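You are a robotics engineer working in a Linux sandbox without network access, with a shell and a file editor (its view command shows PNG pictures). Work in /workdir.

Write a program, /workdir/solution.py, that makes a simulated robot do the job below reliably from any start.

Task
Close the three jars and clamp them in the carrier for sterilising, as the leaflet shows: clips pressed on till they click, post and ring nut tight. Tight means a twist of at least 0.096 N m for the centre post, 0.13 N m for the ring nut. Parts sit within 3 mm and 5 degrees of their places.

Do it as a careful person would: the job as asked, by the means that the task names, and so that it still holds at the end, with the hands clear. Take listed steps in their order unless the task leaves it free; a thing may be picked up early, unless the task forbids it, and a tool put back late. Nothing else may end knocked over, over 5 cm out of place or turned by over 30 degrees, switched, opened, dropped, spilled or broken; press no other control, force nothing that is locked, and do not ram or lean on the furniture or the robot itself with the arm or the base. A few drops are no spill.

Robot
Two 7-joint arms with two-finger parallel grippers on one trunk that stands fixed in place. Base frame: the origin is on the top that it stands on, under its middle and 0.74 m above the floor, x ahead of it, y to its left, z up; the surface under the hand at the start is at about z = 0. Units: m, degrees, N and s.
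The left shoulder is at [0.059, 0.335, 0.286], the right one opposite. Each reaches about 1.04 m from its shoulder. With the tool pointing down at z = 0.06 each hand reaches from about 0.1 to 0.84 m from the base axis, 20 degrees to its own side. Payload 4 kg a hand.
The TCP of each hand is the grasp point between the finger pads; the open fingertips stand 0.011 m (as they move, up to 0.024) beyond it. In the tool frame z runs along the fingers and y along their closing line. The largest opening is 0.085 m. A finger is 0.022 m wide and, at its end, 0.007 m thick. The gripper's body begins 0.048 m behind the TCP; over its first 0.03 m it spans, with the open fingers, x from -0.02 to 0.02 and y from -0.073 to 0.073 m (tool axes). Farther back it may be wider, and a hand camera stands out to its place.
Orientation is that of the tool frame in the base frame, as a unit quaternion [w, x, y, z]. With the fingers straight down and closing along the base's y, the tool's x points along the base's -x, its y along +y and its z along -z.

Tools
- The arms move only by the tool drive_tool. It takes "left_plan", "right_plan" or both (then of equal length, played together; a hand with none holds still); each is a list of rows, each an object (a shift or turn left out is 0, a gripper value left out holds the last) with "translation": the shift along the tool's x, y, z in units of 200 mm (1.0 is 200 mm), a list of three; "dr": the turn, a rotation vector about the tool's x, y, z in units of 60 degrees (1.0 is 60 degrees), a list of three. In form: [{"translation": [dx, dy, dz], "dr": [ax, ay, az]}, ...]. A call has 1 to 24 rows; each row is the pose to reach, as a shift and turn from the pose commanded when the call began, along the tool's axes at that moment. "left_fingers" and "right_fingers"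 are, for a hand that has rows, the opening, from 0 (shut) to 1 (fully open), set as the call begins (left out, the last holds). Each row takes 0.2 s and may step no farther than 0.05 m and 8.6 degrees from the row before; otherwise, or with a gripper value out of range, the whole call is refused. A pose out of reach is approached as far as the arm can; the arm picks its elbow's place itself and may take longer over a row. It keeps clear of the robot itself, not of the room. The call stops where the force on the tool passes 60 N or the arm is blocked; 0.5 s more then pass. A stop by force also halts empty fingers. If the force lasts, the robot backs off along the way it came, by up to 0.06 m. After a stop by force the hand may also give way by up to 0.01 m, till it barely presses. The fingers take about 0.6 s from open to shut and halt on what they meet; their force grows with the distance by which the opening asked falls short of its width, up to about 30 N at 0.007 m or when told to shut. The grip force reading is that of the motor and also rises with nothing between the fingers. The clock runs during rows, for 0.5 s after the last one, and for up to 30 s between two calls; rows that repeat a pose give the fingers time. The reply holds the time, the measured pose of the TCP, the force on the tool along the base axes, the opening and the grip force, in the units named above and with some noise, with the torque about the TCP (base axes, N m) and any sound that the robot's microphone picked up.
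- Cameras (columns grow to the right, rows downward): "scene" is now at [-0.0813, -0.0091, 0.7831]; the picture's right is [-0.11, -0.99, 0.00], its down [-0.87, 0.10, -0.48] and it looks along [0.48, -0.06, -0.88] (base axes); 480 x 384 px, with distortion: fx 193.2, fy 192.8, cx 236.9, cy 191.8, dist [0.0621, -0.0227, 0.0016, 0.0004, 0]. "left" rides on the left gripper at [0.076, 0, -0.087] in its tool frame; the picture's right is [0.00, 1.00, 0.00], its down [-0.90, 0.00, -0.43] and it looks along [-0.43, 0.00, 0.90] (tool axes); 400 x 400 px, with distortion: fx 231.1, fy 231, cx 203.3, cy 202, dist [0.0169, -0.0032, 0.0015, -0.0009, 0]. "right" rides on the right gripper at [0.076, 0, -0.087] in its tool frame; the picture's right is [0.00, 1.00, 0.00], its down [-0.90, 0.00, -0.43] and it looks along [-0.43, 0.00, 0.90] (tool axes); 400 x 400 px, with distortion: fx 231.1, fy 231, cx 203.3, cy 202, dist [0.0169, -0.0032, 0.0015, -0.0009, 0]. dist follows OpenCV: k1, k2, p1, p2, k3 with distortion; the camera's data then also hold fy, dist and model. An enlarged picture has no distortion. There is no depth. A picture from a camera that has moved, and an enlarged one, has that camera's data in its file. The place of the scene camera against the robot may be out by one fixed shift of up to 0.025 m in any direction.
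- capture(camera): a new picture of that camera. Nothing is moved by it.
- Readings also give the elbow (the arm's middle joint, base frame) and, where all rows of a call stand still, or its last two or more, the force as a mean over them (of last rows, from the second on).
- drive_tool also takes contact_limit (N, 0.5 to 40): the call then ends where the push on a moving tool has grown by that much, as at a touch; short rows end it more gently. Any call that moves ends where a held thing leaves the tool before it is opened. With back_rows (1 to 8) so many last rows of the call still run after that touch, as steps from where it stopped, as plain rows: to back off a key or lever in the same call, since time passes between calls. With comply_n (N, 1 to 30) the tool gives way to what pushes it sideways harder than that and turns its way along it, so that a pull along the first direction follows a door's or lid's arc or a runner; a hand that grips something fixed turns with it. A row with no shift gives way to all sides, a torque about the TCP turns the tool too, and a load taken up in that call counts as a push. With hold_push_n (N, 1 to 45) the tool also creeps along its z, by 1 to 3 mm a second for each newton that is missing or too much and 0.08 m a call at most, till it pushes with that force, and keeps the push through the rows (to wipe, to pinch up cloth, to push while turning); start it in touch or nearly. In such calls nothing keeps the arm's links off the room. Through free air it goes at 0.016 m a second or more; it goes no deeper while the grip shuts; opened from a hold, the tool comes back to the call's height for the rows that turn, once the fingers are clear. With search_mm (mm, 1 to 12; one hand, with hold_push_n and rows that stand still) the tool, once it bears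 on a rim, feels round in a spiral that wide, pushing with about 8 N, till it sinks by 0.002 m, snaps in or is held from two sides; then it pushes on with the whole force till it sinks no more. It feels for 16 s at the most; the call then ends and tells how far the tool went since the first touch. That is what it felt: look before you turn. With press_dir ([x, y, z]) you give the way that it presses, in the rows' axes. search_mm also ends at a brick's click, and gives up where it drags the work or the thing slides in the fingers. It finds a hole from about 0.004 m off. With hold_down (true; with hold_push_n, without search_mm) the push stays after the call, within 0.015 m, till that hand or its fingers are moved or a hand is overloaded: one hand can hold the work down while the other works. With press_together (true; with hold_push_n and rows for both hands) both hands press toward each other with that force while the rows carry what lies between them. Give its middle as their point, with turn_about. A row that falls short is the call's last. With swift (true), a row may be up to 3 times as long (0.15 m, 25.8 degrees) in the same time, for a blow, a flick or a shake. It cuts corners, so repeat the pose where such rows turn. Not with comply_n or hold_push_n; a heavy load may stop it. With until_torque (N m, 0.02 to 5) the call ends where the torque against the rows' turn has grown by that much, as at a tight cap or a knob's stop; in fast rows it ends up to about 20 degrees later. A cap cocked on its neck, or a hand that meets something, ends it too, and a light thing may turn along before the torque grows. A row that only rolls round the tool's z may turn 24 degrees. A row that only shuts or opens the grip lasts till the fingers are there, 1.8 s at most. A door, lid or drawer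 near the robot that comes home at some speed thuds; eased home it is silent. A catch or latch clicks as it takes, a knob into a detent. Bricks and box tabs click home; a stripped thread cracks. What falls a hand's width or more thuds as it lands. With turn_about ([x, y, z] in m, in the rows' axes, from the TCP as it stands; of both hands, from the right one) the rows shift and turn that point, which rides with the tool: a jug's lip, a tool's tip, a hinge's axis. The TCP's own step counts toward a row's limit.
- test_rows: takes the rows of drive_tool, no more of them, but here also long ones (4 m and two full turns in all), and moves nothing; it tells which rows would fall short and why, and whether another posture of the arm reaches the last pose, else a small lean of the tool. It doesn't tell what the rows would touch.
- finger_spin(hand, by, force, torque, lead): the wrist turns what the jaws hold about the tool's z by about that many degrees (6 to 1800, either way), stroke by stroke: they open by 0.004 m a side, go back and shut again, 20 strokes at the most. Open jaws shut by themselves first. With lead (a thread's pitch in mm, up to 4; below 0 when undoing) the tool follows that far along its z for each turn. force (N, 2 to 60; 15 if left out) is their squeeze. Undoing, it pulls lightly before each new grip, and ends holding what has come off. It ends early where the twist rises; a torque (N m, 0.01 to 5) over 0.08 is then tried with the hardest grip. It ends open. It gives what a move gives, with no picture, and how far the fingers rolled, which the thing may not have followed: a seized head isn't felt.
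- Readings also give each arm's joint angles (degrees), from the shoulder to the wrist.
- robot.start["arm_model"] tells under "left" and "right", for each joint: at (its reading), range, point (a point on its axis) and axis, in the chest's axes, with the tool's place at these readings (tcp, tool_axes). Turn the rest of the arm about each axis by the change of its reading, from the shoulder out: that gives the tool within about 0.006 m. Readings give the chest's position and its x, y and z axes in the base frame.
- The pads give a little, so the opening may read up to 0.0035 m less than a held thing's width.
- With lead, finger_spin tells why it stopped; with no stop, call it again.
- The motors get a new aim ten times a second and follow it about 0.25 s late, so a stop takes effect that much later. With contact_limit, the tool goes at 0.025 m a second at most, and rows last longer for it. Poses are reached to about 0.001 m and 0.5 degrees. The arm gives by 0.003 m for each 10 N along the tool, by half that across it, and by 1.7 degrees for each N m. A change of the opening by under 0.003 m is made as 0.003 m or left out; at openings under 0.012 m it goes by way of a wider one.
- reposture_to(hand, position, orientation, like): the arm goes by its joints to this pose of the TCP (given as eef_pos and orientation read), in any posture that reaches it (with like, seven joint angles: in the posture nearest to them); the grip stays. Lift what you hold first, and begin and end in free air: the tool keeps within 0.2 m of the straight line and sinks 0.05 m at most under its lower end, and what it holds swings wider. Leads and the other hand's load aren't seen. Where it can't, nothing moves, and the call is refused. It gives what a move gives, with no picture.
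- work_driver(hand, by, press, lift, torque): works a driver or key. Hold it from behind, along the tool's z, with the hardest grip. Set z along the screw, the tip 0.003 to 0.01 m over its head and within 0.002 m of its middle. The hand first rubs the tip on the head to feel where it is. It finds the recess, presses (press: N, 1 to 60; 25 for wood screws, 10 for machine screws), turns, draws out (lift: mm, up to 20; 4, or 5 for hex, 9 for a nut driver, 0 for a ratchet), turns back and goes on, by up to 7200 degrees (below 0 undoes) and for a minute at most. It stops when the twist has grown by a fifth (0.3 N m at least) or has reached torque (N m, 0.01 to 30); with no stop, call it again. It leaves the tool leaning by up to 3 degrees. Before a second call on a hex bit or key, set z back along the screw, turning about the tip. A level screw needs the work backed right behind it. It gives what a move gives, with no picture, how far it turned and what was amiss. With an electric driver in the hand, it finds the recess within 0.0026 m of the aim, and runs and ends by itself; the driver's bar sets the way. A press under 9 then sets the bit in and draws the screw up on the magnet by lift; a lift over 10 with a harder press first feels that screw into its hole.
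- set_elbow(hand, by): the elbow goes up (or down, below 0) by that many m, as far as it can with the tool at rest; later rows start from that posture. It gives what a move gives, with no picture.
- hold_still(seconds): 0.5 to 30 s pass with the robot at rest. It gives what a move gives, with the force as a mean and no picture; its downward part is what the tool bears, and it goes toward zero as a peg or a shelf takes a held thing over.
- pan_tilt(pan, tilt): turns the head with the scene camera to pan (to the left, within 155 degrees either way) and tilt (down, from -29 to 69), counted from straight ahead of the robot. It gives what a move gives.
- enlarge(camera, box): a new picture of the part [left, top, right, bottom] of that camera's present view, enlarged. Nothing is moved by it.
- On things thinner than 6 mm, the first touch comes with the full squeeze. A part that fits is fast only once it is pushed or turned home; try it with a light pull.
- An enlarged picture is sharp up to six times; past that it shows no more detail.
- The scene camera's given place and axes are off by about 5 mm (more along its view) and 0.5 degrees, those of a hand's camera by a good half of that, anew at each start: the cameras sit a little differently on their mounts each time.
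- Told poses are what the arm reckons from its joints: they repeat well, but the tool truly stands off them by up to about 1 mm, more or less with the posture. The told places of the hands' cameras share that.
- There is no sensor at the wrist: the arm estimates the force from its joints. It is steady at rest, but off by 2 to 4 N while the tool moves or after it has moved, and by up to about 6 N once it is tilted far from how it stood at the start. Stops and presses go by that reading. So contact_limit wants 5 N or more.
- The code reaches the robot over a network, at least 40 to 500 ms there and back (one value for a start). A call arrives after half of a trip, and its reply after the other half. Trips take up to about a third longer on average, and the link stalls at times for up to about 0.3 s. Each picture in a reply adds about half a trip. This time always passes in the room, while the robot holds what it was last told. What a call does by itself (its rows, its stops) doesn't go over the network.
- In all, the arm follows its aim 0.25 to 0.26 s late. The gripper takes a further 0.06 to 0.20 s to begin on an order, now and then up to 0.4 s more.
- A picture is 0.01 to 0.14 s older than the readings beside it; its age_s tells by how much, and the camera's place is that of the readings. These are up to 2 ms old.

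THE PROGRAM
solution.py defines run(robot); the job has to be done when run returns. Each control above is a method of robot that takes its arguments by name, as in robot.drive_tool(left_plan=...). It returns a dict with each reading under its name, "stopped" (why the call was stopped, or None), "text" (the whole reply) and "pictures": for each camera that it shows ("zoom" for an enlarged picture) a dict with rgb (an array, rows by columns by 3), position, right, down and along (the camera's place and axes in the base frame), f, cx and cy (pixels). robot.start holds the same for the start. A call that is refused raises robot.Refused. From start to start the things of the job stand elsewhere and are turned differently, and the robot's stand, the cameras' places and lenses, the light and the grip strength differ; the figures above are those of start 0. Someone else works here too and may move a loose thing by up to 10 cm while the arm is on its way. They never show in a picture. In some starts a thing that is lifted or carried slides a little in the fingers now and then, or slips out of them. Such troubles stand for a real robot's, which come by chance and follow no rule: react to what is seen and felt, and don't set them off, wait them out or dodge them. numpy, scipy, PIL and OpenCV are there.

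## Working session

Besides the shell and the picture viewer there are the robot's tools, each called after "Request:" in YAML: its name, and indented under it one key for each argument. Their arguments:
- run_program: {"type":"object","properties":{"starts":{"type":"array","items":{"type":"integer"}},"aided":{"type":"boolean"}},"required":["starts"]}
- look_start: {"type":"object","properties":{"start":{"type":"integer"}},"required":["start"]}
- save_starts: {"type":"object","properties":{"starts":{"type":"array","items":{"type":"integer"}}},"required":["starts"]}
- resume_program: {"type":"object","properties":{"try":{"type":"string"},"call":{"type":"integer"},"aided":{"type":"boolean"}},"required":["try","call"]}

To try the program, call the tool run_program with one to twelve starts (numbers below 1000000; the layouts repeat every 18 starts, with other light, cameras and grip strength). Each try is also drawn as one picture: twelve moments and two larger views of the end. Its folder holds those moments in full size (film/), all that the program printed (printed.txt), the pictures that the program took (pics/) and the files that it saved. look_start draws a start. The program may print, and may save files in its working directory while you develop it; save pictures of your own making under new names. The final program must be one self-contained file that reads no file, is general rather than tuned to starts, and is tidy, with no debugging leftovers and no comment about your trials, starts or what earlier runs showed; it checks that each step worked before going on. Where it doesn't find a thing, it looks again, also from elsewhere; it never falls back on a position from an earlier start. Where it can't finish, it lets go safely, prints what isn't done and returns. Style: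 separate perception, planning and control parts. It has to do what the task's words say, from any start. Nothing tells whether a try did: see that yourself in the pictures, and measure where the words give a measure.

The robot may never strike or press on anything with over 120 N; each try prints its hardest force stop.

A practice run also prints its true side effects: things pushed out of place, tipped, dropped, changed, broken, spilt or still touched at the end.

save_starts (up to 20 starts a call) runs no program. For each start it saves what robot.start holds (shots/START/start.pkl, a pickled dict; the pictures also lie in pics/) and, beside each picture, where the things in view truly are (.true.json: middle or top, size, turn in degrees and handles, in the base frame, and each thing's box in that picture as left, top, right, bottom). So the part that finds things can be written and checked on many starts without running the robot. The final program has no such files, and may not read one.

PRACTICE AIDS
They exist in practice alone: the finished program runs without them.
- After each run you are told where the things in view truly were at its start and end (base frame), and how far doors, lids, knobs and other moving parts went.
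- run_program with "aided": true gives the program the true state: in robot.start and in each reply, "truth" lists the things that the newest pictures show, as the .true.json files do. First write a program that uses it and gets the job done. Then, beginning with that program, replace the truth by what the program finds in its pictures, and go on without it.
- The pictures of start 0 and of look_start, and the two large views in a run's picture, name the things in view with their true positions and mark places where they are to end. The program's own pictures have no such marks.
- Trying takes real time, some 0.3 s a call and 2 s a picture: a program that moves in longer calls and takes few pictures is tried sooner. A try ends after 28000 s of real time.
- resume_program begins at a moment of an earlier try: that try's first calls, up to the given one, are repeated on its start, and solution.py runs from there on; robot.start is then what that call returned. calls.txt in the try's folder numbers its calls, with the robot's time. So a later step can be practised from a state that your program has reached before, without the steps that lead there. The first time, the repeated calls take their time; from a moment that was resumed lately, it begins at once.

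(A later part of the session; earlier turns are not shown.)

```bash
cd /workdir; cat src/60_lookout.py
```

```text
# ======================================================================================
# Control: looking for the parts
# ======================================================================================

WIDE_REACHES = (4 * MM, 3 * MM, 2 * MM, 1 * MM, 0.6 * MM, 0.4 * MM)
LOW_LEVEL = 0.8 * BOARD_TOP
PROOF, LIKENESS = 0.72, 0.55
CLOSE, FAR = 0.255, 0.32


def find_board(link):
    """Roughly where the board lies, judged by the carrier as the head's camera shows it."""
    places = grid(ticks(0.2, 0.6, PATCH), ticks(-0.32, 0.24, PATCH), (BOARD_TOP,))
    for pan in (None, 0, -20, 20):
        if pan is not None:
            link.call("pan_tilt", pan=pan, tilt=60)
        camera = Camera(link.call("capture", camera="scene")["pictures"]["scene"])
        reply = link.call("enlarge", camera="scene", box=camera.window(np.eye(4), places.mean(0), 0.46))
        found = sightings(CARRIER, Scan([Picture(reply["pictures"]["zoom"], camera)], 4 * MM), places)
        if found and found[0][0] > 0.38:
            return shift(found[0][1][:3, 3] - CARRIER_ON_BOARD[:3, 3])
    raise Setback("the carrier is not to be seen")


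def patches_round(point, reach, levels):
    across = ticks(-reach, reach, PATCH)
    return grid(point[0] + across, point[1] + across, levels)


def slide_axes(tool):
    """Axes in which a load slips: y is the closing line, and z leads down between the pads."""
    closing = tool[:3, 1]
    return frame(tool[:3, 3], closing, closing[2] * closing - Z)


def slips(tool, pose):
    """Poses into which a load may have slipped: down between the pads, or turned about their closing line."""
    return ([shift(depth * MM * slide_axes(tool)[:3, 2]) @ pose for depth in (5, 10, 15, 20)]
            + [turned_about(pose, tool[:3, 3], tool[:3, 1], angle) for angle in (-24, -12, 12, 24)])


class Lookout:
    """Finds the parts with the hands' cameras and keeps their poses up to date."""

    TILES = [(0.19, 0.093), (0, 0.093), (-0.19, 0.093), (-0.19, 0.28), (0, 0.28), (0.19, 0.28)]
    FALSE_LEADS = 2

    def __init__(self, crew):
        self.crew, self.space = crew, crew.space
        self.carrier, self.carrier_checked = Part(CARRIER, self.space.board @ CARRIER_ON_BOARD), False
        self.carrier.fitted = self.carrier.lost = True
        self.space.parts.append(self.carrier)
        self.last_seen, self.inspected = {}, []

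    def arm_for(self, point):
        return self.crew.call_on(self.space.arms_for(point)[0])

    def views(self, arm, target, radius, height, count, yaws=itertools.repeat(range(0, 360, 30))):
        """Pictures of a ball from directions far apart, as many of them as the arm can take."""
        pictures = []
        for _, choice in zip(range(count), yaws):
            used = [unit(picture.pose[:3, 3] - target) for picture in pictures[-2:]]
            with contextlib.suppress(Setback):
                pictures.append(arm.view(target, radius, height, direction_cost=apart_from(used), yaws=choice))
        return pictures

    def blockers(self, point, without=()):
        """The solids of the parts that may hide a point."""
        return [solid for part in self.space.parts if not (part.lost or part in without)
                and norm(part.middle() - point) < part.kind.radius + 0.1 for solid in part.placed(part.kind.opaque)]

    def fit(self, part, pictures, ties, guess=None, **options):
        guess = part.pose if guess is None else guess
        return Fit(part.kind, guess, pictures, ties, blockers=self.blockers(part.middle(), [part]), **options)

    def find_carrier(self, arm):
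        """Finds the carrier near where it was. If it has clearly moved, what is fitted to it has gone along."""
        was = self.carrier.pose
        pictures = self.views(arm, was[:3, 3], 0.16, FAR, 2)
        for _, pose in sightings(CARRIER, Scan(pictures, 3 * MM), patches_round(was[:3, 3], 0.12, (BOARD_TOP,)))[:3]:
            pose = pose @ turn(Z, 120 * round(turn_vector(pose, was)[2] / 120))
            fit = Fit(CARRIER, pose, pictures, STANDING, WIDE_REACHES)
            if fit.score > 0.2:
                distance, angle = gap(was, fit.pose)
                for part in self.space.parts:
                    if part.fitted and (distance > 3 * MM or angle > 5):
                        part.pose = fit.pose @ inverse(was) @ part.pose
                self.carrier.lost, self.carrier_checked = False, True
                return
        raise Setback("the carrier is not to be seen")

    def calibrate(self, arm):
        """Finds how the hand's camera truly sits, from views of the carrier from all sides."""
        if self.carrier.lost:
            self.find_carrier(arm)
        yaws = [[arm.sign * yaw + change for change in (0, 30, -30)] for yaw in (0, 90, 180, 270)]
        pictures = self.views(arm, self.carrier.middle(), 0.105, CLOSE, 4, yaws)
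        ties = leeway((5, 5, 0.01), (0.01, 0.01, 5))
        fit = Fit(CARRIER, self.carrier.pose, pictures, ties, WIDE_REACHES, calibrate=True)
        if fit.score < 0.3:
            arm.camera.error, self.carrier.lost = np.eye(4), True
            raise Setback("the carrier does not show clearly")
        self.carrier.pose, self.carrier_checked = fit.pose, False

    def tiles(self, arm):
        """Pictures that cover the arm's half of the table."""
        pictures = []
        for x, y in self.TILES:
            target = carry(self.space.board, (x, arm.sign * y, 0.015))
            pictures += self.views(arm, target, 0.15, FAR, 1, [range(0, 360, 90)])
        if not pictures:
            raise Setback(f"the {arm.side} camera gets no view of the table")
        arm.camera.cast = colour_cast(pictures, self.space.board)
        return pictures

    def table_patches(self):
        return carry(self.space.board, grid(ticks(-0.24, 0.32, PATCH), ticks(-0.4, 0.4, PATCH), (LOW_LEVEL,)))

    def survey(self):
        """Measures the table and finds every part on it."""
        arms = sorted(self.crew.arms, key=lambda arm: norm(arm.tool[:2, 3] - self.carrier.pose[:2, 3]))
        persist(self.find_carrier, arms[0])
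        self.space.furnish(self.carrier.pose @ inverse(CARRIER_ON_BOARD))
        if not self.space.in_booth(arms[1].tool[:3, 3]):
            persist(self.crew.bring_in, arms[1])
        pictures = []
        for arm in arms:
            persist(self.calibrate, persist(self.crew.call_on, arm))
            pictures += persist(self.tiles, arm)
        self.space.furnish(Fit(BOARD, self.carrier.pose @ inverse(CARRIER_ON_BOARD), pictures, STANDING).pose)
        with contextlib.suppress(Setback):
            self.comb(pictures, self.table_patches(), 14)

    def missing(self, kind):
        return STOCK[kind] - sum(part.kind is kind and not part.lost for part in self.space.parts)

    def vacant(self, kind, pose):
        """Whether a part could lie at a pose: in the booth, and not inside something else."""
        points, middle = carry(pose, kind.outline), carry(pose, kind.middle)
        room = np.minimum(nearest(self.space.solids() + self.space.columns, points), self.space.furniture_room(points))
        return (self.space.in_booth(middle) and (room < -1.5 * MM).mean() < 0.15
                and all(norm(part.middle() - middle) > 0.012 for part in self.space.loose(*STOCK)))

    def comb(self, pictures, places, visits):
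        """Looks for the missing parts: where pictures from afar seem to show them, then at the likeliest places."""
        leads = self.follow_leads(Scan(pictures, 2.5 * MM), places)
        places = [place for place in places if self.space.in_booth(place) and self.space.furniture_room(place) > 0.01]
        for kind in filter(self.missing, STOCK):
            for place in sorted(places, key=lambda place: -self.promise(kind, place, leads[kind]))[:visits]:
                if self.missing(kind):
                    self.inspect(kind, place)

    def comb_table(self):
        if any(map(self.missing, STOCK)):
            arms = self.space.arms_for(self.carrier.middle())
            pictures = [picture for arm in arms for picture in self.tiles(self.crew.call_on(arm))]
            self.comb(pictures, self.table_patches(), 14)

    def follow_leads(self, scan, places):
        """Examines the likeliest sightings of the missing parts from close by; returns all sightings of each kind."""
        leads, queues, nominees = {}, {}, []

        def nominate(kind):
            pose = next(queues[kind], None)
            if pose is not None:
                nominees.append(Part(kind, pose))
                self.space.parts.append(nominees[-1])
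                scan.blank(nominees[-1])

        for part in self.space.standing():
            scan.blank(part)
        for kind in filter(self.missing, STOCK):
            leads[kind] = sightings(kind, scan, places)
            poses = filter(functools.partial(self.vacant, kind), (pose for _, pose in leads[kind]))
            queues[kind] = itertools.islice(poses, self.missing(kind) + self.FALSE_LEADS)
            for _ in range(self.missing(kind)):
                nominate(kind)
        while nominees:
            hand = self.crew.at_work().tool[:3, 3]
            part = min(nominees, key=lambda part: norm(part.middle() - hand)
                       + self.space.arms_for(part.middle())[0].resting)
            nominees.remove(part)
            if not self.examine(part):
                nominate(part.kind)
        return leads

    def promise(self, kind, place, leads):
        """How likely a part lies round a place: by the sightings there, by where it or its like was, by past visits."""
        ratings = [rating for rating, pose in leads if norm((carry(pose, kind.middle) - place)[:2]) < 0.6 * PATCH]
        hints = [self.last_seen[kind]] if kind in self.last_seen else [part.middle() for part in self.space.loose(kind)]
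        visits = sum(norm(place - other) < PATCH / 2 for other in self.inspected)
        return max(ratings, default=0.1) - min((norm((hint - place)[:2]) for hint in hints), default=0) - 0.3 * visits

    def inspect(self, kind, place):
        """Searches one patch from close by, also for a part that leans or lies on something."""
        self.inspected.append(place)
        levels = [2, 9, 16, 23] + [88, 95, 102] * any(
            part.fitted and part.kind is JAR and norm((part.middle() - place)[:2]) < PATCH for part in self.space.parts)
        pictures = self.close_views(place + 0.015 * Z, PATCH)
        scan = Scan(pictures, 2 * MM)
        for part in self.space.loose(*STOCK):
            scan.blank(part)
        found = sightings(kind, scan, grid(place[:1], place[1:2], np.array(levels) * MM), (0, 13, 26))
        for pose in itertools.islice(filter(functools.partial(self.vacant, kind), (pose for _, pose in found)), 2):
            part = Part(kind, pose)
            fit = self.identify(part, pictures)
            if clarity(fit) > LIKENESS and self.missing(kind):
                self.space.parts.append(Part(kind, fit.pose))
                self.examine(self.space.parts[-1])

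    def close_views(self, point, radius):
        for arm in self.space.arms_for(point):
            with contextlib.suppress(Setback):
                pictures = self.views(self.crew.call_on(arm), point, radius, CLOSE, 3)
                if len(pictures) > 1:
                    return pictures
        return []

    def identify(self, part, pictures):
        point = np.r_[part.middle()[:2], max(part.foot(), 0.012 if part.kind is SEAL else 0.005)]
        return best_fit(part.kind, point, pictures, self.blockers(point, [part]))

    def examine(self, part):
        """Measures a part anew from close by, and tells whether it is there; if not, it is struck off."""
        kind, pictures = part.kind, self.close_views(part.middle(), part.kind.radius + 0.015)
        fit = self.identify(part, pictures) if pictures else None
        others = [other for other in self.space.standing([part]) if other.kind is kind]
        if not fit or clarity(fit) < PROOF or any(coincide(kind, other.pose, fit.pose) for other in others):
            self.space.parts.remove(part)
            return False
        part.pose, part.lost = self.space.settled(kind, fit.pose), False
        on_sticks = kind is SEAL and part.tilt() < 1 and abs(part.foot() - BOARD_TOP - STICK_HEIGHT) < 1 * MM
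        if on_sticks and all(norm(sticks.middle() - part.middle()) > 0.04 for sticks in self.space.loose(STICKS)):
            self.space.parts.append(Part(STICKS, part.pose))
        return True

    def find_again(self, kind):
        """Looks for the lost parts where they were, round there, then all over the table; one of a kind is needed."""
        if self.carrier.lost:
            self.find_carrier(self.arm_for(self.carrier.middle()))
        lost = [part for part in self.space.parts if part.lost]
        for part in lost:
            part.pose = self.space.landing(part.kind, part.pose)
        gone = [part for part in lost if not self.examine(part)]
        for part in gone:
            if self.missing(part.kind):
                self.last_seen[part.kind] = point = np.r_[part.middle()[:2], 0.015]
                pictures = self.views(self.arm_for(point), point, 0.15, FAR, 2)
                self.comb(pictures, patches_round(point, 0.12, (LOW_LEVEL,)), 6)
        if gone or not self.space.loose(kind):
            self.comb_table()
        if not self.space.loose(kind):
            raise Setback(f"no {kind.name} is to be seen")

    def doubt(self, point):
        """Has the loose parts round a point looked for again."""
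        for part in self.space.loose(*STOCK):
            part.lost = norm(part.middle() - point) < 0.16

    def glance(self, part, picture):
        """Fits a part to one picture; returns the fit and the part's pose, whose height one picture does not tell."""
        fit = self.fit(part, [picture], NUDGED)
        return fit, lifted(fit.pose, part.pose[2, 3] - fit.pose[2, 3])

    def confirm(self, arm, part):
        """Checks, from where the hand is, that a part still lies where it did, and brings its pose up to date."""
        fit, pose = self.glance(part, arm.shoot(part.middle(), part.kind.radius + 0.01))
        distance, angle = gap(part.pose, pose)
        if clarity(fit) < LIKENESS or distance > 4 * MM or angle > 5:
            part.lost = True
            raise Setback(f"the {part.kind.name} is not where it was")
        part.pose = pose

    def sight(self, arm, part):
        """Measures a part of the assembly from where the hand is, or from a little aside where the load hides it.

        If it does not show, the carrier is in doubt.
        """
        here, checked, self.carrier_checked = arm.aim, self.carrier_checked, False
        for aside in (0, 0.025, -0.025):
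            if not aside or arm.sidestep(lifted(here @ shift(0, aside, 0), 0.01)):
                arm.load.part.pose = arm.tool @ arm.load.hold
                fit, pose = self.glance(part, arm.shoot(part.middle(), part.kind.radius + 0.005))
                if aside:
                    arm.move(here)
                if fit.score > 0.25 and fit.support > 40:
                    part.pose = pose
                    return
        if not checked:
            self.carrier.lost = True
            raise Setback("the carrier is not where it was")

    def fit_load(self, arm, picture, guess):
        return self.fit(arm.load.part, [picture], leeway((1.5, 0.3, 10), (1, 6, 1), slide_axes(arm.tool)), guess)

    def measure_hold(self, arm, part, width):
        """Measures a part that the fingers have closed on, while its support still tells its height and lean."""
        picture = arm.shoot(part.middle(), part.kind.radius + 0.01)
        part.pose, part.held = self.glance(part, picture)[1], True
        arm.load = Load(width, part, inverse(arm.tool) @ part.pose, part.pose)
        fit = self.fit_load(arm, picture, part.pose)
        arm.load.seen, arm.load.clarity = inverse(arm.tool) @ fit.pose, clarity(fit)

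    def follow_hold(self, arm):
        """Where the load has clearly moved in the picture, moves its hold by as much."""
        load, part = arm.load, arm.load.part
        picture = arm.shoot(part.middle(), part.kind.radius + 0.015)
        still = self.fit(part, [picture], leeway(0.1, 0.1), arm.tool @ load.seen, reaches=Fit.REACHES[-1:])
        slid = self.fit_load(arm, picture, still.guess)
        if clarity(slid) < 0.75 * load.clarity:
            others = [self.fit_load(arm, picture, guess) for guess in slips(arm.tool, still.guess)]
            slid = max(slid, *others, key=clarity)
        if clarity(slid) > max(1.2 * clarity(still), LIKENESS):
            seen = inverse(arm.tool) @ slid.pose
            arm.load = load.slid(seen)
            part.pose = arm.tool @ arm.load.hold

    def shows_in_place(self, part, pictures):
        fit = self.fit(part, pictures, leeway(4, 6))
        distance, angle = gap(part.pose, fit.pose)
        return fit.score > 0.4 and distance < 5 * MM and angle < 3.5

    def check_seat(self, part):
        """Makes sure that a part just let go lies as it should; in doubt, it is looked at from all sides."""
        ball = part.middle(), part.kind.radius + 0.01
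        if not (self.shows_in_place(part, [self.crew.at_work().shoot(*ball)])
                or self.shows_in_place(part, self.close_views(*ball))):
            raise Setback(f"the {part.kind.name} does not lie as it should")
```

```bash
cd /workdir; awk -F'[][|]' '$2>=636 && $2<=705' runs/030_start22/log.txt | grep -E "fit (lid|jar|held_lid)|lower|line_up|next_move" | cut -c1-170; ls runs/030_start22/o | grep -E "^06[4-9]"
```

```text
[639|1397s]   fit lid 0.72/526 c1.23 (415.1,-241.7,11.0|y-1.6 t0.0) d [0.4 0.4 1. ] 0.0 TRUE(411,-239,18|y-90 t0 z10-25)
[639|1397s]   fit held_lid 0.73/526 c1.24 (415.1,-241.7,11.0|y-1.6 t0.2) d [0. 0. 1.] 0.2 TRUE(411,-239,18|y-90 t0 z10-25)
[642|1401s]   fit held_lid 0.68/526 c1.21 (415.1,-240.9,36.1|y-1.6 t0.2) d [ 0.  0. -0.] 0.0 TRUE(411,-239,43|y-90 t0 z35-50)
[642|1401s]   fit held_lid 0.68/526 c1.21 (415.1,-240.9,36.1|y-1.6 t0.1) d [-0.  0. -0.] 0.1 TRUE(411,-239,43|y-90 t0 z35-50)
[645|1407s]   fit held_lid 0.61/526 c1.05 (385.2,-7.9,116.5|y30.1 t0.3) d [-0. -0.  0.] 0.0 TRUE(381,-8,123|y-58 t0 z115-131)
[645|1407s]   fit held_lid 0.61/526 c1.03 (385.0,-7.9,116.3|y30.1 t0.5) d [-0.1 -0.1 -0.2] 0.4 TRUE(381,-8,123|y-58 t0 z115-131)
[646|1407s]   fit jar 0.55/505 c0.69 (387.7,-7.1,19.6|y30.1 t0.0) d [4.3 0.4 0.9] 0.0 TRUE(384,-7,59|y176 t0 z19-99)
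[649|1412s]   fit held_lid 0.65/526 c0.90 (389.3,-7.4,104.6|y30.1 t0.3) d [-0. -0.  0.] 0.0 TRUE(385,-7,111|y-58 t0 z103-118)
[649|1412s]   fit held_lid 0.65/526 c0.88 (389.2,-7.4,104.4|y30.1 t0.6) d [-0.1 -0.  -0.1] 0.5 TRUE(385,-7,111|y-58 t0 z103-118)
[649|1412s]   fit held_lid 0.38/526 c0.15 (389.1,-7.3,98.4|y30.1 t3.1) d [-0.6 -0.1 -1.2] 3.3 TRUE(385,-7,111|y-58 t0 z103-118)
[649|1412s]   fit held_lid 0.53/530 c0.39 (389.2,-7.3,94.1|y30.1 t0.4) d [-0.  -0.  -0.4] 0.1 TRUE(385,-7,111|y-58 t0 z103-118)
[649|1412s]   fit held_lid 0.42/460 c0.09 (389.1,-7.0,89.6|y30.2 t3.7) d [0.3 0.3 0. ] 3.5 TRUE(385,-7,111|y-58 t0 z103-118)
[649|1412s]   fit held_lid 0.52/469 c0.18 (388.7,-7.1,84.1|y30.1 t2.4) d [-0.9 -0.  -0.4] 2.6 TRUE(385,-7,111|y-58 t0 z103-118)
[649|1412s]   fit held_lid 0.30/519 c0.09 (381.8,-9.2,105.8|y31.9 t25.1) d [ 0.6  0.2 -0.6] 0.9 TRUE(385,-7,111|y-58 t0 z103-118)
[649|1412s]   fit held_lid 0.38/526 c0.13 (385.8,-8.2,104.0|y30.7 t13.3) d [ 0.7  0.2 -1. ] 1.1 TRUE(385,-7,111|y-58 t0 z103-118)
[649|1412s]   fit held_lid 0.46/526 c0.28 (392.8,-6.4,103.0|y30.5 t14.2) d [-0.9 -0.2 -2. ] 2.3 TRUE(385,-7,111|y-58 t0 z103-118)
[649|1412s]   fit held_lid 0.37/525 c0.11 (397.0,-5.3,104.1|y31.4 t24.6) d [-0.4 -0.  -2.2] 0.9 TRUE(385,-7,111|y-58 t0 z103-118)
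[650|1415s] line_up (387.7,-7.1,91.7|y30.1 t0.0) cpu 1.6
[651|1417s] lower 0.8 mm above cpu 0.0
[655|1422s]   fit lid 0.75/530 c0.28 (387.5,-6.8,93.3|y30.0 t0.5) d [-0.4  0.1  0.8] 0.6 TRUE(383,-7,100|y-58 t0 z93-108)
[656|1424s] next_move right lid (316.8,-241.2,10.0|y-13.9 t0.0) w61/0 pitch 25->25 SEAT (298.0,-54.6,91.7|y-14.7 t0.0) cost 274 cpu 1.9
[660|1432s]   fit lid 0.69/530 c1.30 (318.6,-241.2,9.5|y-13.9 t0.0) d [ 1.8  0.1 -0.5] 0.0 TRUE(315,-240,18|y-90 t0 z10-25)
[666|1443s]   fit lid 0.58/526 c0.95 (318.8,-240.3,9.8|y-13.9 t0.0) d [ 0.2  0.9 -0.2] 0.0 TRUE(315,-239,18|y-90 t0 z10-25)
[666|1443s]   fit held_lid 0.58/526 c0.96 (318.6,-240.3,9.7|y-13.9 t0.3) d [-0.2  0.  -0.3] 0.3 TRUE(315,-239,18|y-90 t0 z10-25)
[669|1447s]   fit held_lid 0.53/526 c0.94 (318.0,-240.7,33.6|y-13.9 t0.3) d [ 0. -0. -0.] 0.0 TRUE(314,-240,42|y-90 t0 z34-49)
[669|1447s]   fit held_lid 0.53/526 c0.94 (318.0,-240.7,33.5|y-13.9 t0.3) d [-0.1 -0.  -0.1] 0.1 TRUE(314,-240,42|y-90 t0 z34-49)
[672|1453s]   fit held_lid 0.49/496 c0.52 (297.6,-54.3,114.1|y-14.7 t0.2) d [ 0.  0. -0.] 0.0 TRUE(293,-54,122|y-91 t0 z114-130)
[672|1453s]   fit held_lid 0.49/497 c0.52 (297.3,-54.3,113.9|y-14.7 t0.4) d [-0.2  0.  -0.2] 0.2 TRUE(293,-54,122|y-91 t0 z114-130)
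[672|1453s]   fit held_lid 0.22/490 c0.13 (297.8,-54.3,107.9|y-14.7 t1.5) d [-0.  -0.  -1.2] 1.7 TRUE(293,-54,122|y-91 t0 z114-130)
[672|1453s]   fit held_lid 0.23/493 c0.22 (297.4,-54.3,106.4|y-14.7 t2.1) d [ 0.1 -0.   2.3] 1.8 TRUE(293,-54,122|y-91 t0 z114-130)
[672|1453s]   fit held_lid 0.19/481 c0.11 (297.7,-54.3,98.5|y-14.7 t1.2) d [-0.1 -0.  -0.6] 1.4 TRUE(293,-54,122|y-91 t0 z114-130)
[672|1453s]   fit held_lid 0.20/398 c0.06 (297.6,-54.4,91.4|y-14.7 t2.5) d [-0.3 -0.1 -2.7] 2.7 TRUE(293,-54,122|y-91 t0 z114-130)
[672|1453s]   fit held_lid 0.22/490 c0.06 (288.3,-54.3,117.3|y-15.9 t23.1) d [ 0.1  0.  -0.4] 1.1 TRUE(293,-54,122|y-91 t0 z114-130)
[672|1453s]   fit held_lid 0.25/491 c0.13 (293.8,-54.4,116.0|y-15.0 t12.4) d [ 1.1 -0.   0.5] 0.2 TRUE(293,-54,122|y-91 t0 z114-130)
[672|1453s]   fit held_lid 0.22/505 c0.09 (300.7,-54.3,112.9|y-14.9 t9.3) d [-1.6  0.  -0.9] 2.5 TRUE(293,-54,122|y-91 t0 z114-130)
[672|1453s]   fit held_lid 0.24/448 c0.05 (308.0,-54.3,114.3|y-16.1 t24.6) d [ 0.2 -0.  -0.3] 0.8 TRUE(293,-54,122|y-91 t0 z114-130)
[673|1453s]   fit jar 0.56/429 c0.13 (301.7,-55.4,18.9|y-15.5 t0.0) d [ 3.6 -0.8  0.2] 0.0 TRUE(298,-55,59|y-44 t0 z19-99)
[676|1458s]   fit held_lid 0.50/418 c0.41 (301.3,-56.0,102.3|y-14.7 t0.2) d [-0.  0.  0.] 0.0 TRUE(297,-55,110|y-91 t0 z102-118)
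[676|1458s]   fit held_lid 0.50/418 c0.42 (301.2,-56.0,102.3|y-14.7 t0.6) d [-0.1  0.  -0. ] 0.4 TRUE(297,-55,110|y-91 t0 z102-118)
[676|1458s]   fit held_lid 0.27/389 c0.13 (300.9,-56.0,94.4|y-14.7 t2.5) d [-0.1  0.  -2.9] 2.3 TRUE(297,-55,110|y-91 t0 z102-118)
[676|1458s]   fit held_lid 0.38/384 c0.29 (301.5,-56.0,91.7|y-14.7 t0.6) d [ 0.1  0.  -0.6] 0.8 TRUE(297,-55,110|y-91 t0 z102-118)
[676|1458s]   fit held_lid 0.37/300 c0.18 (301.0,-56.0,87.9|y-14.7 t0.1) d [-0.3 -0.   0.6] 0.2 TRUE(297,-55,110|y-91 t0 z102-118)
[676|1458s]   fit held_lid 0.39/297 c0.15 (302.1,-55.9,81.4|y-14.7 t0.1) d [ 0.7  0.1 -0.9] 0.2 TRUE(297,-55,110|y-91 t0 z102-118)
[676|1458s]   fit held_lid 0.22/457 c0.10 (292.0,-56.1,104.5|y-16.2 t26.1) d [ 0.4 -0.  -1.6] 1.9 TRUE(297,-55,110|y-91 t0 z102-118)
[676|1458s]   fit held_lid 0.27/452 c0.12 (297.4,-56.0,104.8|y-15.3 t16.3) d [1.5 0.  1.1] 4.1 TRUE(297,-55,110|y-91 t0 z102-118)
[676|1458s]   fit held_lid 0.30/400 c0.13 (304.7,-56.0,100.6|y-14.9 t9.8) d [-1.5  0.  -1.3] 2.0 TRUE(297,-55,110|y-91 t0 z102-118)
[676|1458s]   fit held_lid 0.22/353 c0.08 (311.7,-56.0,100.5|y-15.9 t22.0) d [ 0.4  0.  -2.2] 1.7 TRUE(297,-55,110|y-91 t0 z102-118)
[676|1458s] line_up (301.7,-55.4,91.7|y-14.7 t0.0) cpu 2.9
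[677|1463s] lower 0.6 mm above cpu 0.0
[681|1468s]   fit lid 0.64/480 c0.31 (301.6,-55.6,92.4|y-14.7 t0.2) d [-0.3 -0.1  0.1] 0.2 TRUE(297,-55,100|y-91 t0 z93-108)
[682|1470s] next_move right lid (232.0,-263.6,10.0|y-9.8 t0.0) w61/0 pitch 35->35 SEAT (383.2,-102.5,91.7|y-59.7 t0.0) cost 293 cpu 1.0
[686|1477s]   fit lid 0.70/530 c1.30 (233.0,-262.1,9.1|y-9.8 t0.0) d [ 0.9  1.5 -0.9] 0.0 TRUE(230,-262,18|y78 t0 z10-25)
[692|1488s]   fit lid 0.55/525 c0.92 (232.3,-262.5,9.1|y-9.8 t0.0) d [-0.7 -0.4 -0.9] 0.0 TRUE(229,-263,18|y78 t0 z10-25)
[692|1488s]   fit held_lid 0.56/525 c0.90 (231.9,-262.6,9.3|y-9.8 t1.2) d [-0.3 -0.1 -0.7] 1.2 TRUE(229,-263,18|y78 t0 z10-25)
[695|1492s]   fit held_lid 0.53/525 c0.92 (231.9,-262.9,34.1|y-9.8 t1.1) d [ 0.  -0.  -0.1] 0.0 TRUE(229,-263,42|y78 t0 z35-50)
[695|1492s]   fit held_lid 0.59/525 c0.99 (231.8,-263.0,33.8|y-9.8 t0.3) d [-0.2 -0.1 -0.4] 0.8 TRUE(229,-263,42|y78 t0 z35-50)
[698|1497s]   fit held_lid 0.45/525 c0.85 (381.9,-103.3,114.4|y-59.4 t1.1) d [ 0. -0. -0.] 0.0 TRUE(378,-101,122|y28 t0 z115-130)
[698|1497s]   fit held_lid 0.46/525 c0.88 (381.7,-103.3,114.2|y-59.4 t0.8) d [-0.2  0.1 -0.2] 0.3 TRUE(378,-101,122|y28 t0 z115-130)
[699|1497s]   fit jar 0.51/541 c0.69 (385.9,-104.6,17.8|y-75.2 t0.0) d [ 2.8 -2.1 -0.9] 0.0 TRUE(384,-103,59|y50 t0 z19-99)
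[702|1502s]   fit held_lid 0.46/525 c0.82 (384.8,-105.4,102.4|y-59.4 t1.0) d [ 0. -0. -0.] 0.0 TRUE(381,-103,110|y28 t0 z103-118)
[702|1502s]   fit held_lid 0.48/525 c0.86 (384.6,-105.3,102.2|y-59.4 t0.7) d [-0.2  0.1 -0.3] 0.4 TRUE(381,-103,110|y28 t0 z103-118)
[703|1504s] line_up (385.9,-104.6,91.7|y-59.4 t0.0) cpu 0.7
[704|1507s] lower 1.2 mm above cpu 0.0
0642_held_lid0.jpg
0642_held_lid1.jpg
0645_held_lid0.jpg
0645_held_lid1.jpg
0646_jar0.jpg
0649_held_lid0.jpg
0649_held_lid1.jpg
0649_held_lid2.jpg
0649_held_lid3.jpg
0649_held_lid4.jpg
0649_held_lid5.jpg
0649_held_lid6.jpg
0649_held_lid7.jpg
0649_held_lid8.jpg
0649_held_lid9.jpg
0655_lid0.jpg
0660_lid0.jpg
0666_held_lid1.jpg
0666_lid0.jpg
0669_held_lid0.jpg
0669_held_lid1.jpg
0672_held_lid0.jpg
0672_held_lid1.jpg
0672_held_lid2.jpg
0672_held_lid3.jpg
0672_held_lid4.jpg
0672_held_lid5.jpg
0672_held_lid6.jpg
0672_held_lid7.jpg
0672_held_lid8.jpg
0672_held_lid9.jpg
0673_jar0.jpg
0676_held_lid0.jpg
0676_held_lid1.jpg
0676_held_lid2.jpg
0676_held_lid3.jpg
0676_held_lid4.jpg
0676_held_lid5.jpg
0676_held_lid6.jpg
0676_held_lid7.jpg
0676_held_lid8.jpg
0676_held_lid9.jpg
0681_lid0.jpg
0686_lid0.jpg
0692_held_lid1.jpg
0692_lid0.jpg
0695_held_lid0.jpg
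0695_held_lid1.jpg
0698_held_lid0.jpg
0698_held_lid1.jpg
0699_jar0.jpg
```

```bash
cd /workdir; cat src/32_fit.py src/30_picture.py
```

```text
# ======================================================================================
# Perception: fitting a part's edges to pictures
# ======================================================================================

ARM_ERROR = 0.6 * MM


def outline(edges, pose, eye):
    """The points and tangents of a part's edges as an eye sees them."""
    points, tangents = carry(pose, edges[..., :3]), edges[..., 3:6] @ np.swapaxes(pose[..., :3, :3], -1, -2)
    bulge, aside = edges[..., 6:], np.cross(tangents, points - eye)
    sine = np.clip(bulge / np.maximum(norm(aside), MM)[..., None], -0.5, 0.5)
    return points + bulge * (np.sqrt(1 - sine ** 2) * unit(aside) + sine * np.cross(tangents, unit(aside))), tangents


def visible_edges(kind, pose, picture, blockers=()):
    eye = picture.pose[:3, 3]
    points, tangents = outline(kind.edges, pose, eye)
    keep = picture.inside(picture.project(points)) & (norm(np.cross(tangents, unit(points - eye))) > 0.25)
    for solids, place, reach in ((kind.opaque, pose, 2 * kind.radius), (picture.hand, picture.tool, 0.25),
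                                 (blockers, np.eye(4), 0.2)):
        local = inverse(place)
        keep[keep] = ~hidden(carry(local, points[keep]), carry(local, eye), solids, reach)
    return kind.edges[keep]


class Trace:
    """A part's visible edges in one picture, matched to the edges that the picture shows.

    offset is how far the camera seems to have stood from its place; axes has its z along the line of sight.
    """

    def __init__(self, kind, pose, picture, blockers=()):
        self.picture, self.edges = picture, visible_edges(kind, pose, picture, blockers)
        self.offset = np.zeros(3)
        self.sight = carry(inverse(picture.pose), carry(pose, kind.middle))
        self.axes = frame(self.sight, Y, self.sight)[:3, :3]

    def project(self, pose):
        """Sets the edges' places and normals in the picture, and its pixels per metre there."""
        self.camera = self.picture.pose @ shift(self.offset)
        self.points, tangents = outline(self.edges, pose, self.camera[:3, 3])
        self.pixels = self.picture.project(self.points, self.camera)
        along = unit(self.picture.project(self.points + MM * tangents, self.camera) - self.pixels)
        self.normals = np.c_[-along[:, 1], along[:, 0]]
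        self.seen = (self.points - self.camera[:3, 3]) @ self.camera[:3, :3]
        self.scale = self.picture.f / np.maximum(self.seen[:, 2], 0.02)

    def match(self, pose, reach):
        """For each edge point the distance to the likeliest edge in the picture, and its weight."""
        self.project(pose)
        spread = max(reach * np.median(self.scale), 0.9)
        steps = np.arange(-int(2 * spread) - 2, int(2 * spread) + 3)
        strength = self.picture.contrast(self.pixels[:, None] + steps[:, None] * self.normals[:, None], self.normals)
        before, here, after = strength[:, :-2], strength[:, 1:-1], strength[:, 2:]
        sharpness = np.maximum(4 * here - 2 * before - 2 * after, 1e-6)
        places = steps[1:-1] + np.clip((after - before) / sharpness, -0.5, 0.5)
        weights = ((here > before) & (here >= after)) * here ** 2 / (here ** 2 + CLEAR_EDGE ** 2)
        weights = weights * np.exp(-0.5 * (places / spread) ** 2)
        best = np.arange(len(weights)), (weights * here ** 0.25).argmax(1)
        return places[best] / self.scale, weights[best]

    def levers(self, centre):
        """How the edges move along their normals as the part moves, and as the camera does."""
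        ray = self.seen[:, :2] / self.seen[:, 2:]
        push = np.c_[self.normals, -(self.normals * ray).sum(1)]
        world = push @ self.camera[:3, :3].T
        return np.c_[world, np.cross(self.points - centre, world)], -np.c_[push, np.cross(self.seen, push)]


def leeway(shifts, turns, axes=np.eye(4)):
    """The weights that tie a fit to its first guess, from the expected errors (mm, degrees) along some axes."""
    spread = np.r_[np.broadcast_to(shifts, 3) * MM, np.radians(np.broadcast_to(turns, 3))]
    return np.kron(np.eye(2), axes[:3, :3].T) / spread[:, None]


FREE = leeway(10, 15)
STANDING = leeway((10, 10, 0.01), (0.01, 0.01, 15))
NUDGED = leeway((2, 2, 1.5), (0.01, 0.01, 2))


class Fit:
    """The pose of a part that agrees best with some pictures. score is the share of its edges that show."""

    REACHES = (3 * MM, 1.5 * MM, 0.8 * MM, 0.4 * MM)

    def __init__(self, kind, guess, pictures, ties=FREE, reaches=REACHES, blockers=(), calibrate=False):
        self.kind, self.guess, self.pose, self.ties = kind, guess, guess, ties
        self.calibrate, self.traces = calibrate, []
        offsets = {}
        for reach in reaches:
            self.traces = [Trace(kind, self.pose, picture, blockers) for picture in pictures]
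            self.traces = [trace for trace in self.traces if len(trace.edges) > 5]
            for trace in self.traces:
                trace.offset = offsets.setdefault(trace.picture, trace.offset)
            for _ in range(3):
                self.improve(reach)
        weights = np.concatenate([trace.match(self.pose, 0.4 * MM)[1] for trace in self.traces] + [np.zeros(1)])
        self.score, self.support = weights.mean(), len(weights)

    def improve(self, reach):
        """One least-squares step for the pose, a small offset of each picture and perhaps the camera's error."""
        centre, count = carry(self.pose, self.kind.middle), 12 + 3 * len(self.traces)
        gone = np.r_[centre - carry(self.guess, self.kind.middle),
                     Rotation.from_matrix(self.pose[:3, :3] @ self.guess[:3, :3].T).as_rotvec()]
        rows, wanted = [np.c_[self.ties, np.zeros((6, count - 6))]], [-self.ties @ gone]
        mounting = leeway((2, 2, 3), 0.3) if self.calibrate else leeway(1e-4, 1e-4)
        error = self.traces[0].picture.camera.error if self.calibrate and self.traces else np.eye(4)
        rows.append(np.c_[np.zeros((6, 6)), mounting, np.zeros((6, count - 12))])
        wanted.append(-mounting @ np.r_[error[:3, 3], np.radians(turn_vector(np.eye(4), error))])
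        for index, trace in enumerate(self.traces):
            misses, weights = trace.match(self.pose, reach)
            weights = np.sqrt(weights * min(1, 30 / len(weights))) / (0.8 * reach)
            part, camera = trace.levers(centre)
            own = np.eye(count)[12 + 3 * index:15 + 3 * index]
            spread = np.hypot(ARM_ERROR if len(self.traces) > 1 else 1e-5, self.kind.doubt * norm(trace.sight) * Z)
            stay = trace.axes.T / spread[:, None]
            rows += [(np.c_[part, camera, np.zeros((len(part), count - 12))] + camera[:, :3] @ own) * weights[:, None],
                     stay @ own]
            wanted += [misses * weights, -stay @ trace.offset]
        rows, wanted = np.concatenate(rows), np.concatenate(wanted)
        step = np.linalg.solve(rows.T @ rows, rows.T @ wanted)
        self.pose = shift(centre) @ twist(step[:6]) @ shift(-centre) @ self.pose
        for trace, change in zip(self.traces, step[12:].reshape(-1, 3)):
            trace.offset += change
        if self.calibrate and self.traces:
            self.traces[0].picture.camera.error = error @ twist(step[6:12])


# ======================================================================================
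# Perception: pictures
# ======================================================================================

CLEAR_EDGE = 5.0
EDGE_DIRECTIONS = 12


class Camera:
    """A camera; error is the move from its told place to its true one, cast the colour that it gives to grey."""

    def __init__(self, data, tool=np.eye(4)):
        self.error, self.cast = np.eye(4), np.ones(3, np.float32)
        self.f, self.centre = data["f"], np.array([data["cx"], data["cy"]])
        self.size = np.array(data["rgb"].shape[1::-1])
        self.mount = inverse(tool) @ frame(data["position"], data["down"], data["along"])

    def window(self, tool, target, radius):
        """The box to enlarge so that it shows a ball, as nearly as the field of view allows."""
        seen = carry(inverse(tool @ self.mount @ self.error), target)
        depth = max(seen[2], radius)
        share = np.clip(2 * self.f * radius * max(norm(seen), depth) / depth ** 2 / self.size.min(), 1 / 6, 1)
        size = np.ceil(share * self.size)
        corner = np.clip(np.round(self.centre + self.f * seen[:2] / depth - size / 2), 0, self.size - size)
        return [int(v) for v in (*corner, *(corner + size))]


class Picture:
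    """An enlarged, and so undistorted, picture. tool is the pose of the hand that took it, and hand its solids."""

    def __init__(self, data, camera, tool=np.eye(4), hand=()):
        self.camera, self.tool, self.hand = camera, tool, hand
        self.rgb = np.asarray(data["rgb"], np.float32)
        self.f, self.centre = data["f"], np.array([data["cx"], data["cy"]])
        self.size = np.array(self.rgb.shape[1::-1])

    @property
    def pose(self):
        return self.tool @ self.camera.mount @ self.camera.error

    def tones(self):
        """Brightness, red over green and yellow over blue, all as logarithms."""
        return np.log(self.rgb + 12) @ np.float32([[1 / 3, 1, 0.5], [1 / 3, -1, 0.5], [1 / 3, 0, -1]])

    def slopes(self):
        """The structure tensor (xx, xy, yy) of the tones, in units of the picture's grain."""
        smooth = cv2.GaussianBlur(self.tones, (0, 0), 0.9)
        across, down = (cv2.Sobel(smooth, -1, *order, scale=1 / 8) for order in ((1, 0), (0, 1)))
        grain = np.maximum(np.percentile(np.hypot(across, down), 35, axis=(0, 1)), 0.002).astype(np.float32)
        across, down = across / grain, down / grain
        return np.dstack([(a * b).sum(-1) for a, b in ((across, across), (across, down), (down, down))])

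    def contrast(self, pixels, normals):
        """The strength of edges at pixels (n, m, 2) that run square to normals (n, 2)."""
        xx, xy, yy = np.moveaxis(cv2.remap(self.slopes, pixels.astype(np.float32), None, cv2.INTER_CUBIC), -1, 0)
        nx, ny = normals.T[..., None]
        across = nx * nx * xx + 2 * nx * ny * xy + ny * ny * yy
        return np.sqrt(np.maximum(across - 1.5 * (xx + yy - across), 0))

    def edge_maps(self, reach):
        """For each of some directions, how clearly an edge with that normal stands out within reach pixels."""
        xx, xy, yy = np.moveaxis(self.slopes, -1, 0)
        total, maps = xx + yy + 1e-6, []
        disc = cv2.getStructuringElement(cv2.MORPH_ELLIPSE, (2 * reach + 1,) * 2)
        for nx, ny in np.float32([heading(180 * k / EDGE_DIRECTIONS)[:2] for k in range(EDGE_DIRECTIONS)]):
            aligned = (nx * nx * xx + 2 * nx * ny * xy + ny * ny * yy) / total
            near = cv2.dilate(aligned ** 6 * total / (total + CLEAR_EDGE ** 2), disc)
            maps.append(cv2.GaussianBlur(near, (0, 0), reach / 2) - cv2.blur(near, (10 * reach + 21,) * 2))
        return np.stack(maps)

    def colour_map(self, hue, spread, least):
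        balanced = cv2.GaussianBlur(self.rgb, (0, 0), 1) / self.camera.cast
        hues, saturations, _ = np.moveaxis(cv2.cvtColor(balanced, cv2.COLOR_RGB2HSV), -1, 0)
        return np.exp(-0.5 * (wrap(hues - hue) / spread) ** 2) * np.clip(4 * saturations / least - 3, 0, 1)

    def colours_at(self, points):
        pixels = self.project(points)
        columns, rows = pixels[self.inside(pixels)].astype(int).T
        return self.rgb[rows, columns]

    def project(self, points, pose=None):
        pose = self.pose if pose is None else pose
        seen = (points - pose[:3, 3]) @ pose[:3, :3]
        return self.centre + self.f * seen[..., :2] / np.maximum(seen[..., 2:], 1e-3)

    def inside(self, pixels, border=2):
        return ((pixels > border) & (pixels < self.size - 1 - border)).all(-1)


def colour_cast(pictures, board):
    """The colour in which some pictures of one camera show the grey board."""
    points = carry(board, grid(*(ticks(low, high, 0.01) for low, high in BOARD.extents[:2]), (BOARD_TOP,)))
    colours = np.concatenate([picture.colours_at(points) for picture in pictures]) + 1
    return np.median(colours / colours.mean(1, keepdims=True), axis=0)


def hidden(points, eye, solids, reach=0.12):
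    """Whether any of the solids lies on the first stretch of the way from each point to the eye."""
    if not len(solids):
        return np.zeros(len(points), bool)
    way, gone = unit(eye - points), np.full(len(points), 0.6 * MM)
    length, blocked = np.minimum(norm(eye - points) - 0.03, reach), np.zeros(len(points), bool)
    for _ in range(40):
        live = np.flatnonzero(~blocked & (gone < length))
        if not len(live):
            break
        free = nearest(solids, points[live] + gone[live, None] * way[live])
        blocked[live] = free < -0.1 * MM
        gone[live] += np.maximum(free, 0) + 0.7 * MM
    return blocked
```

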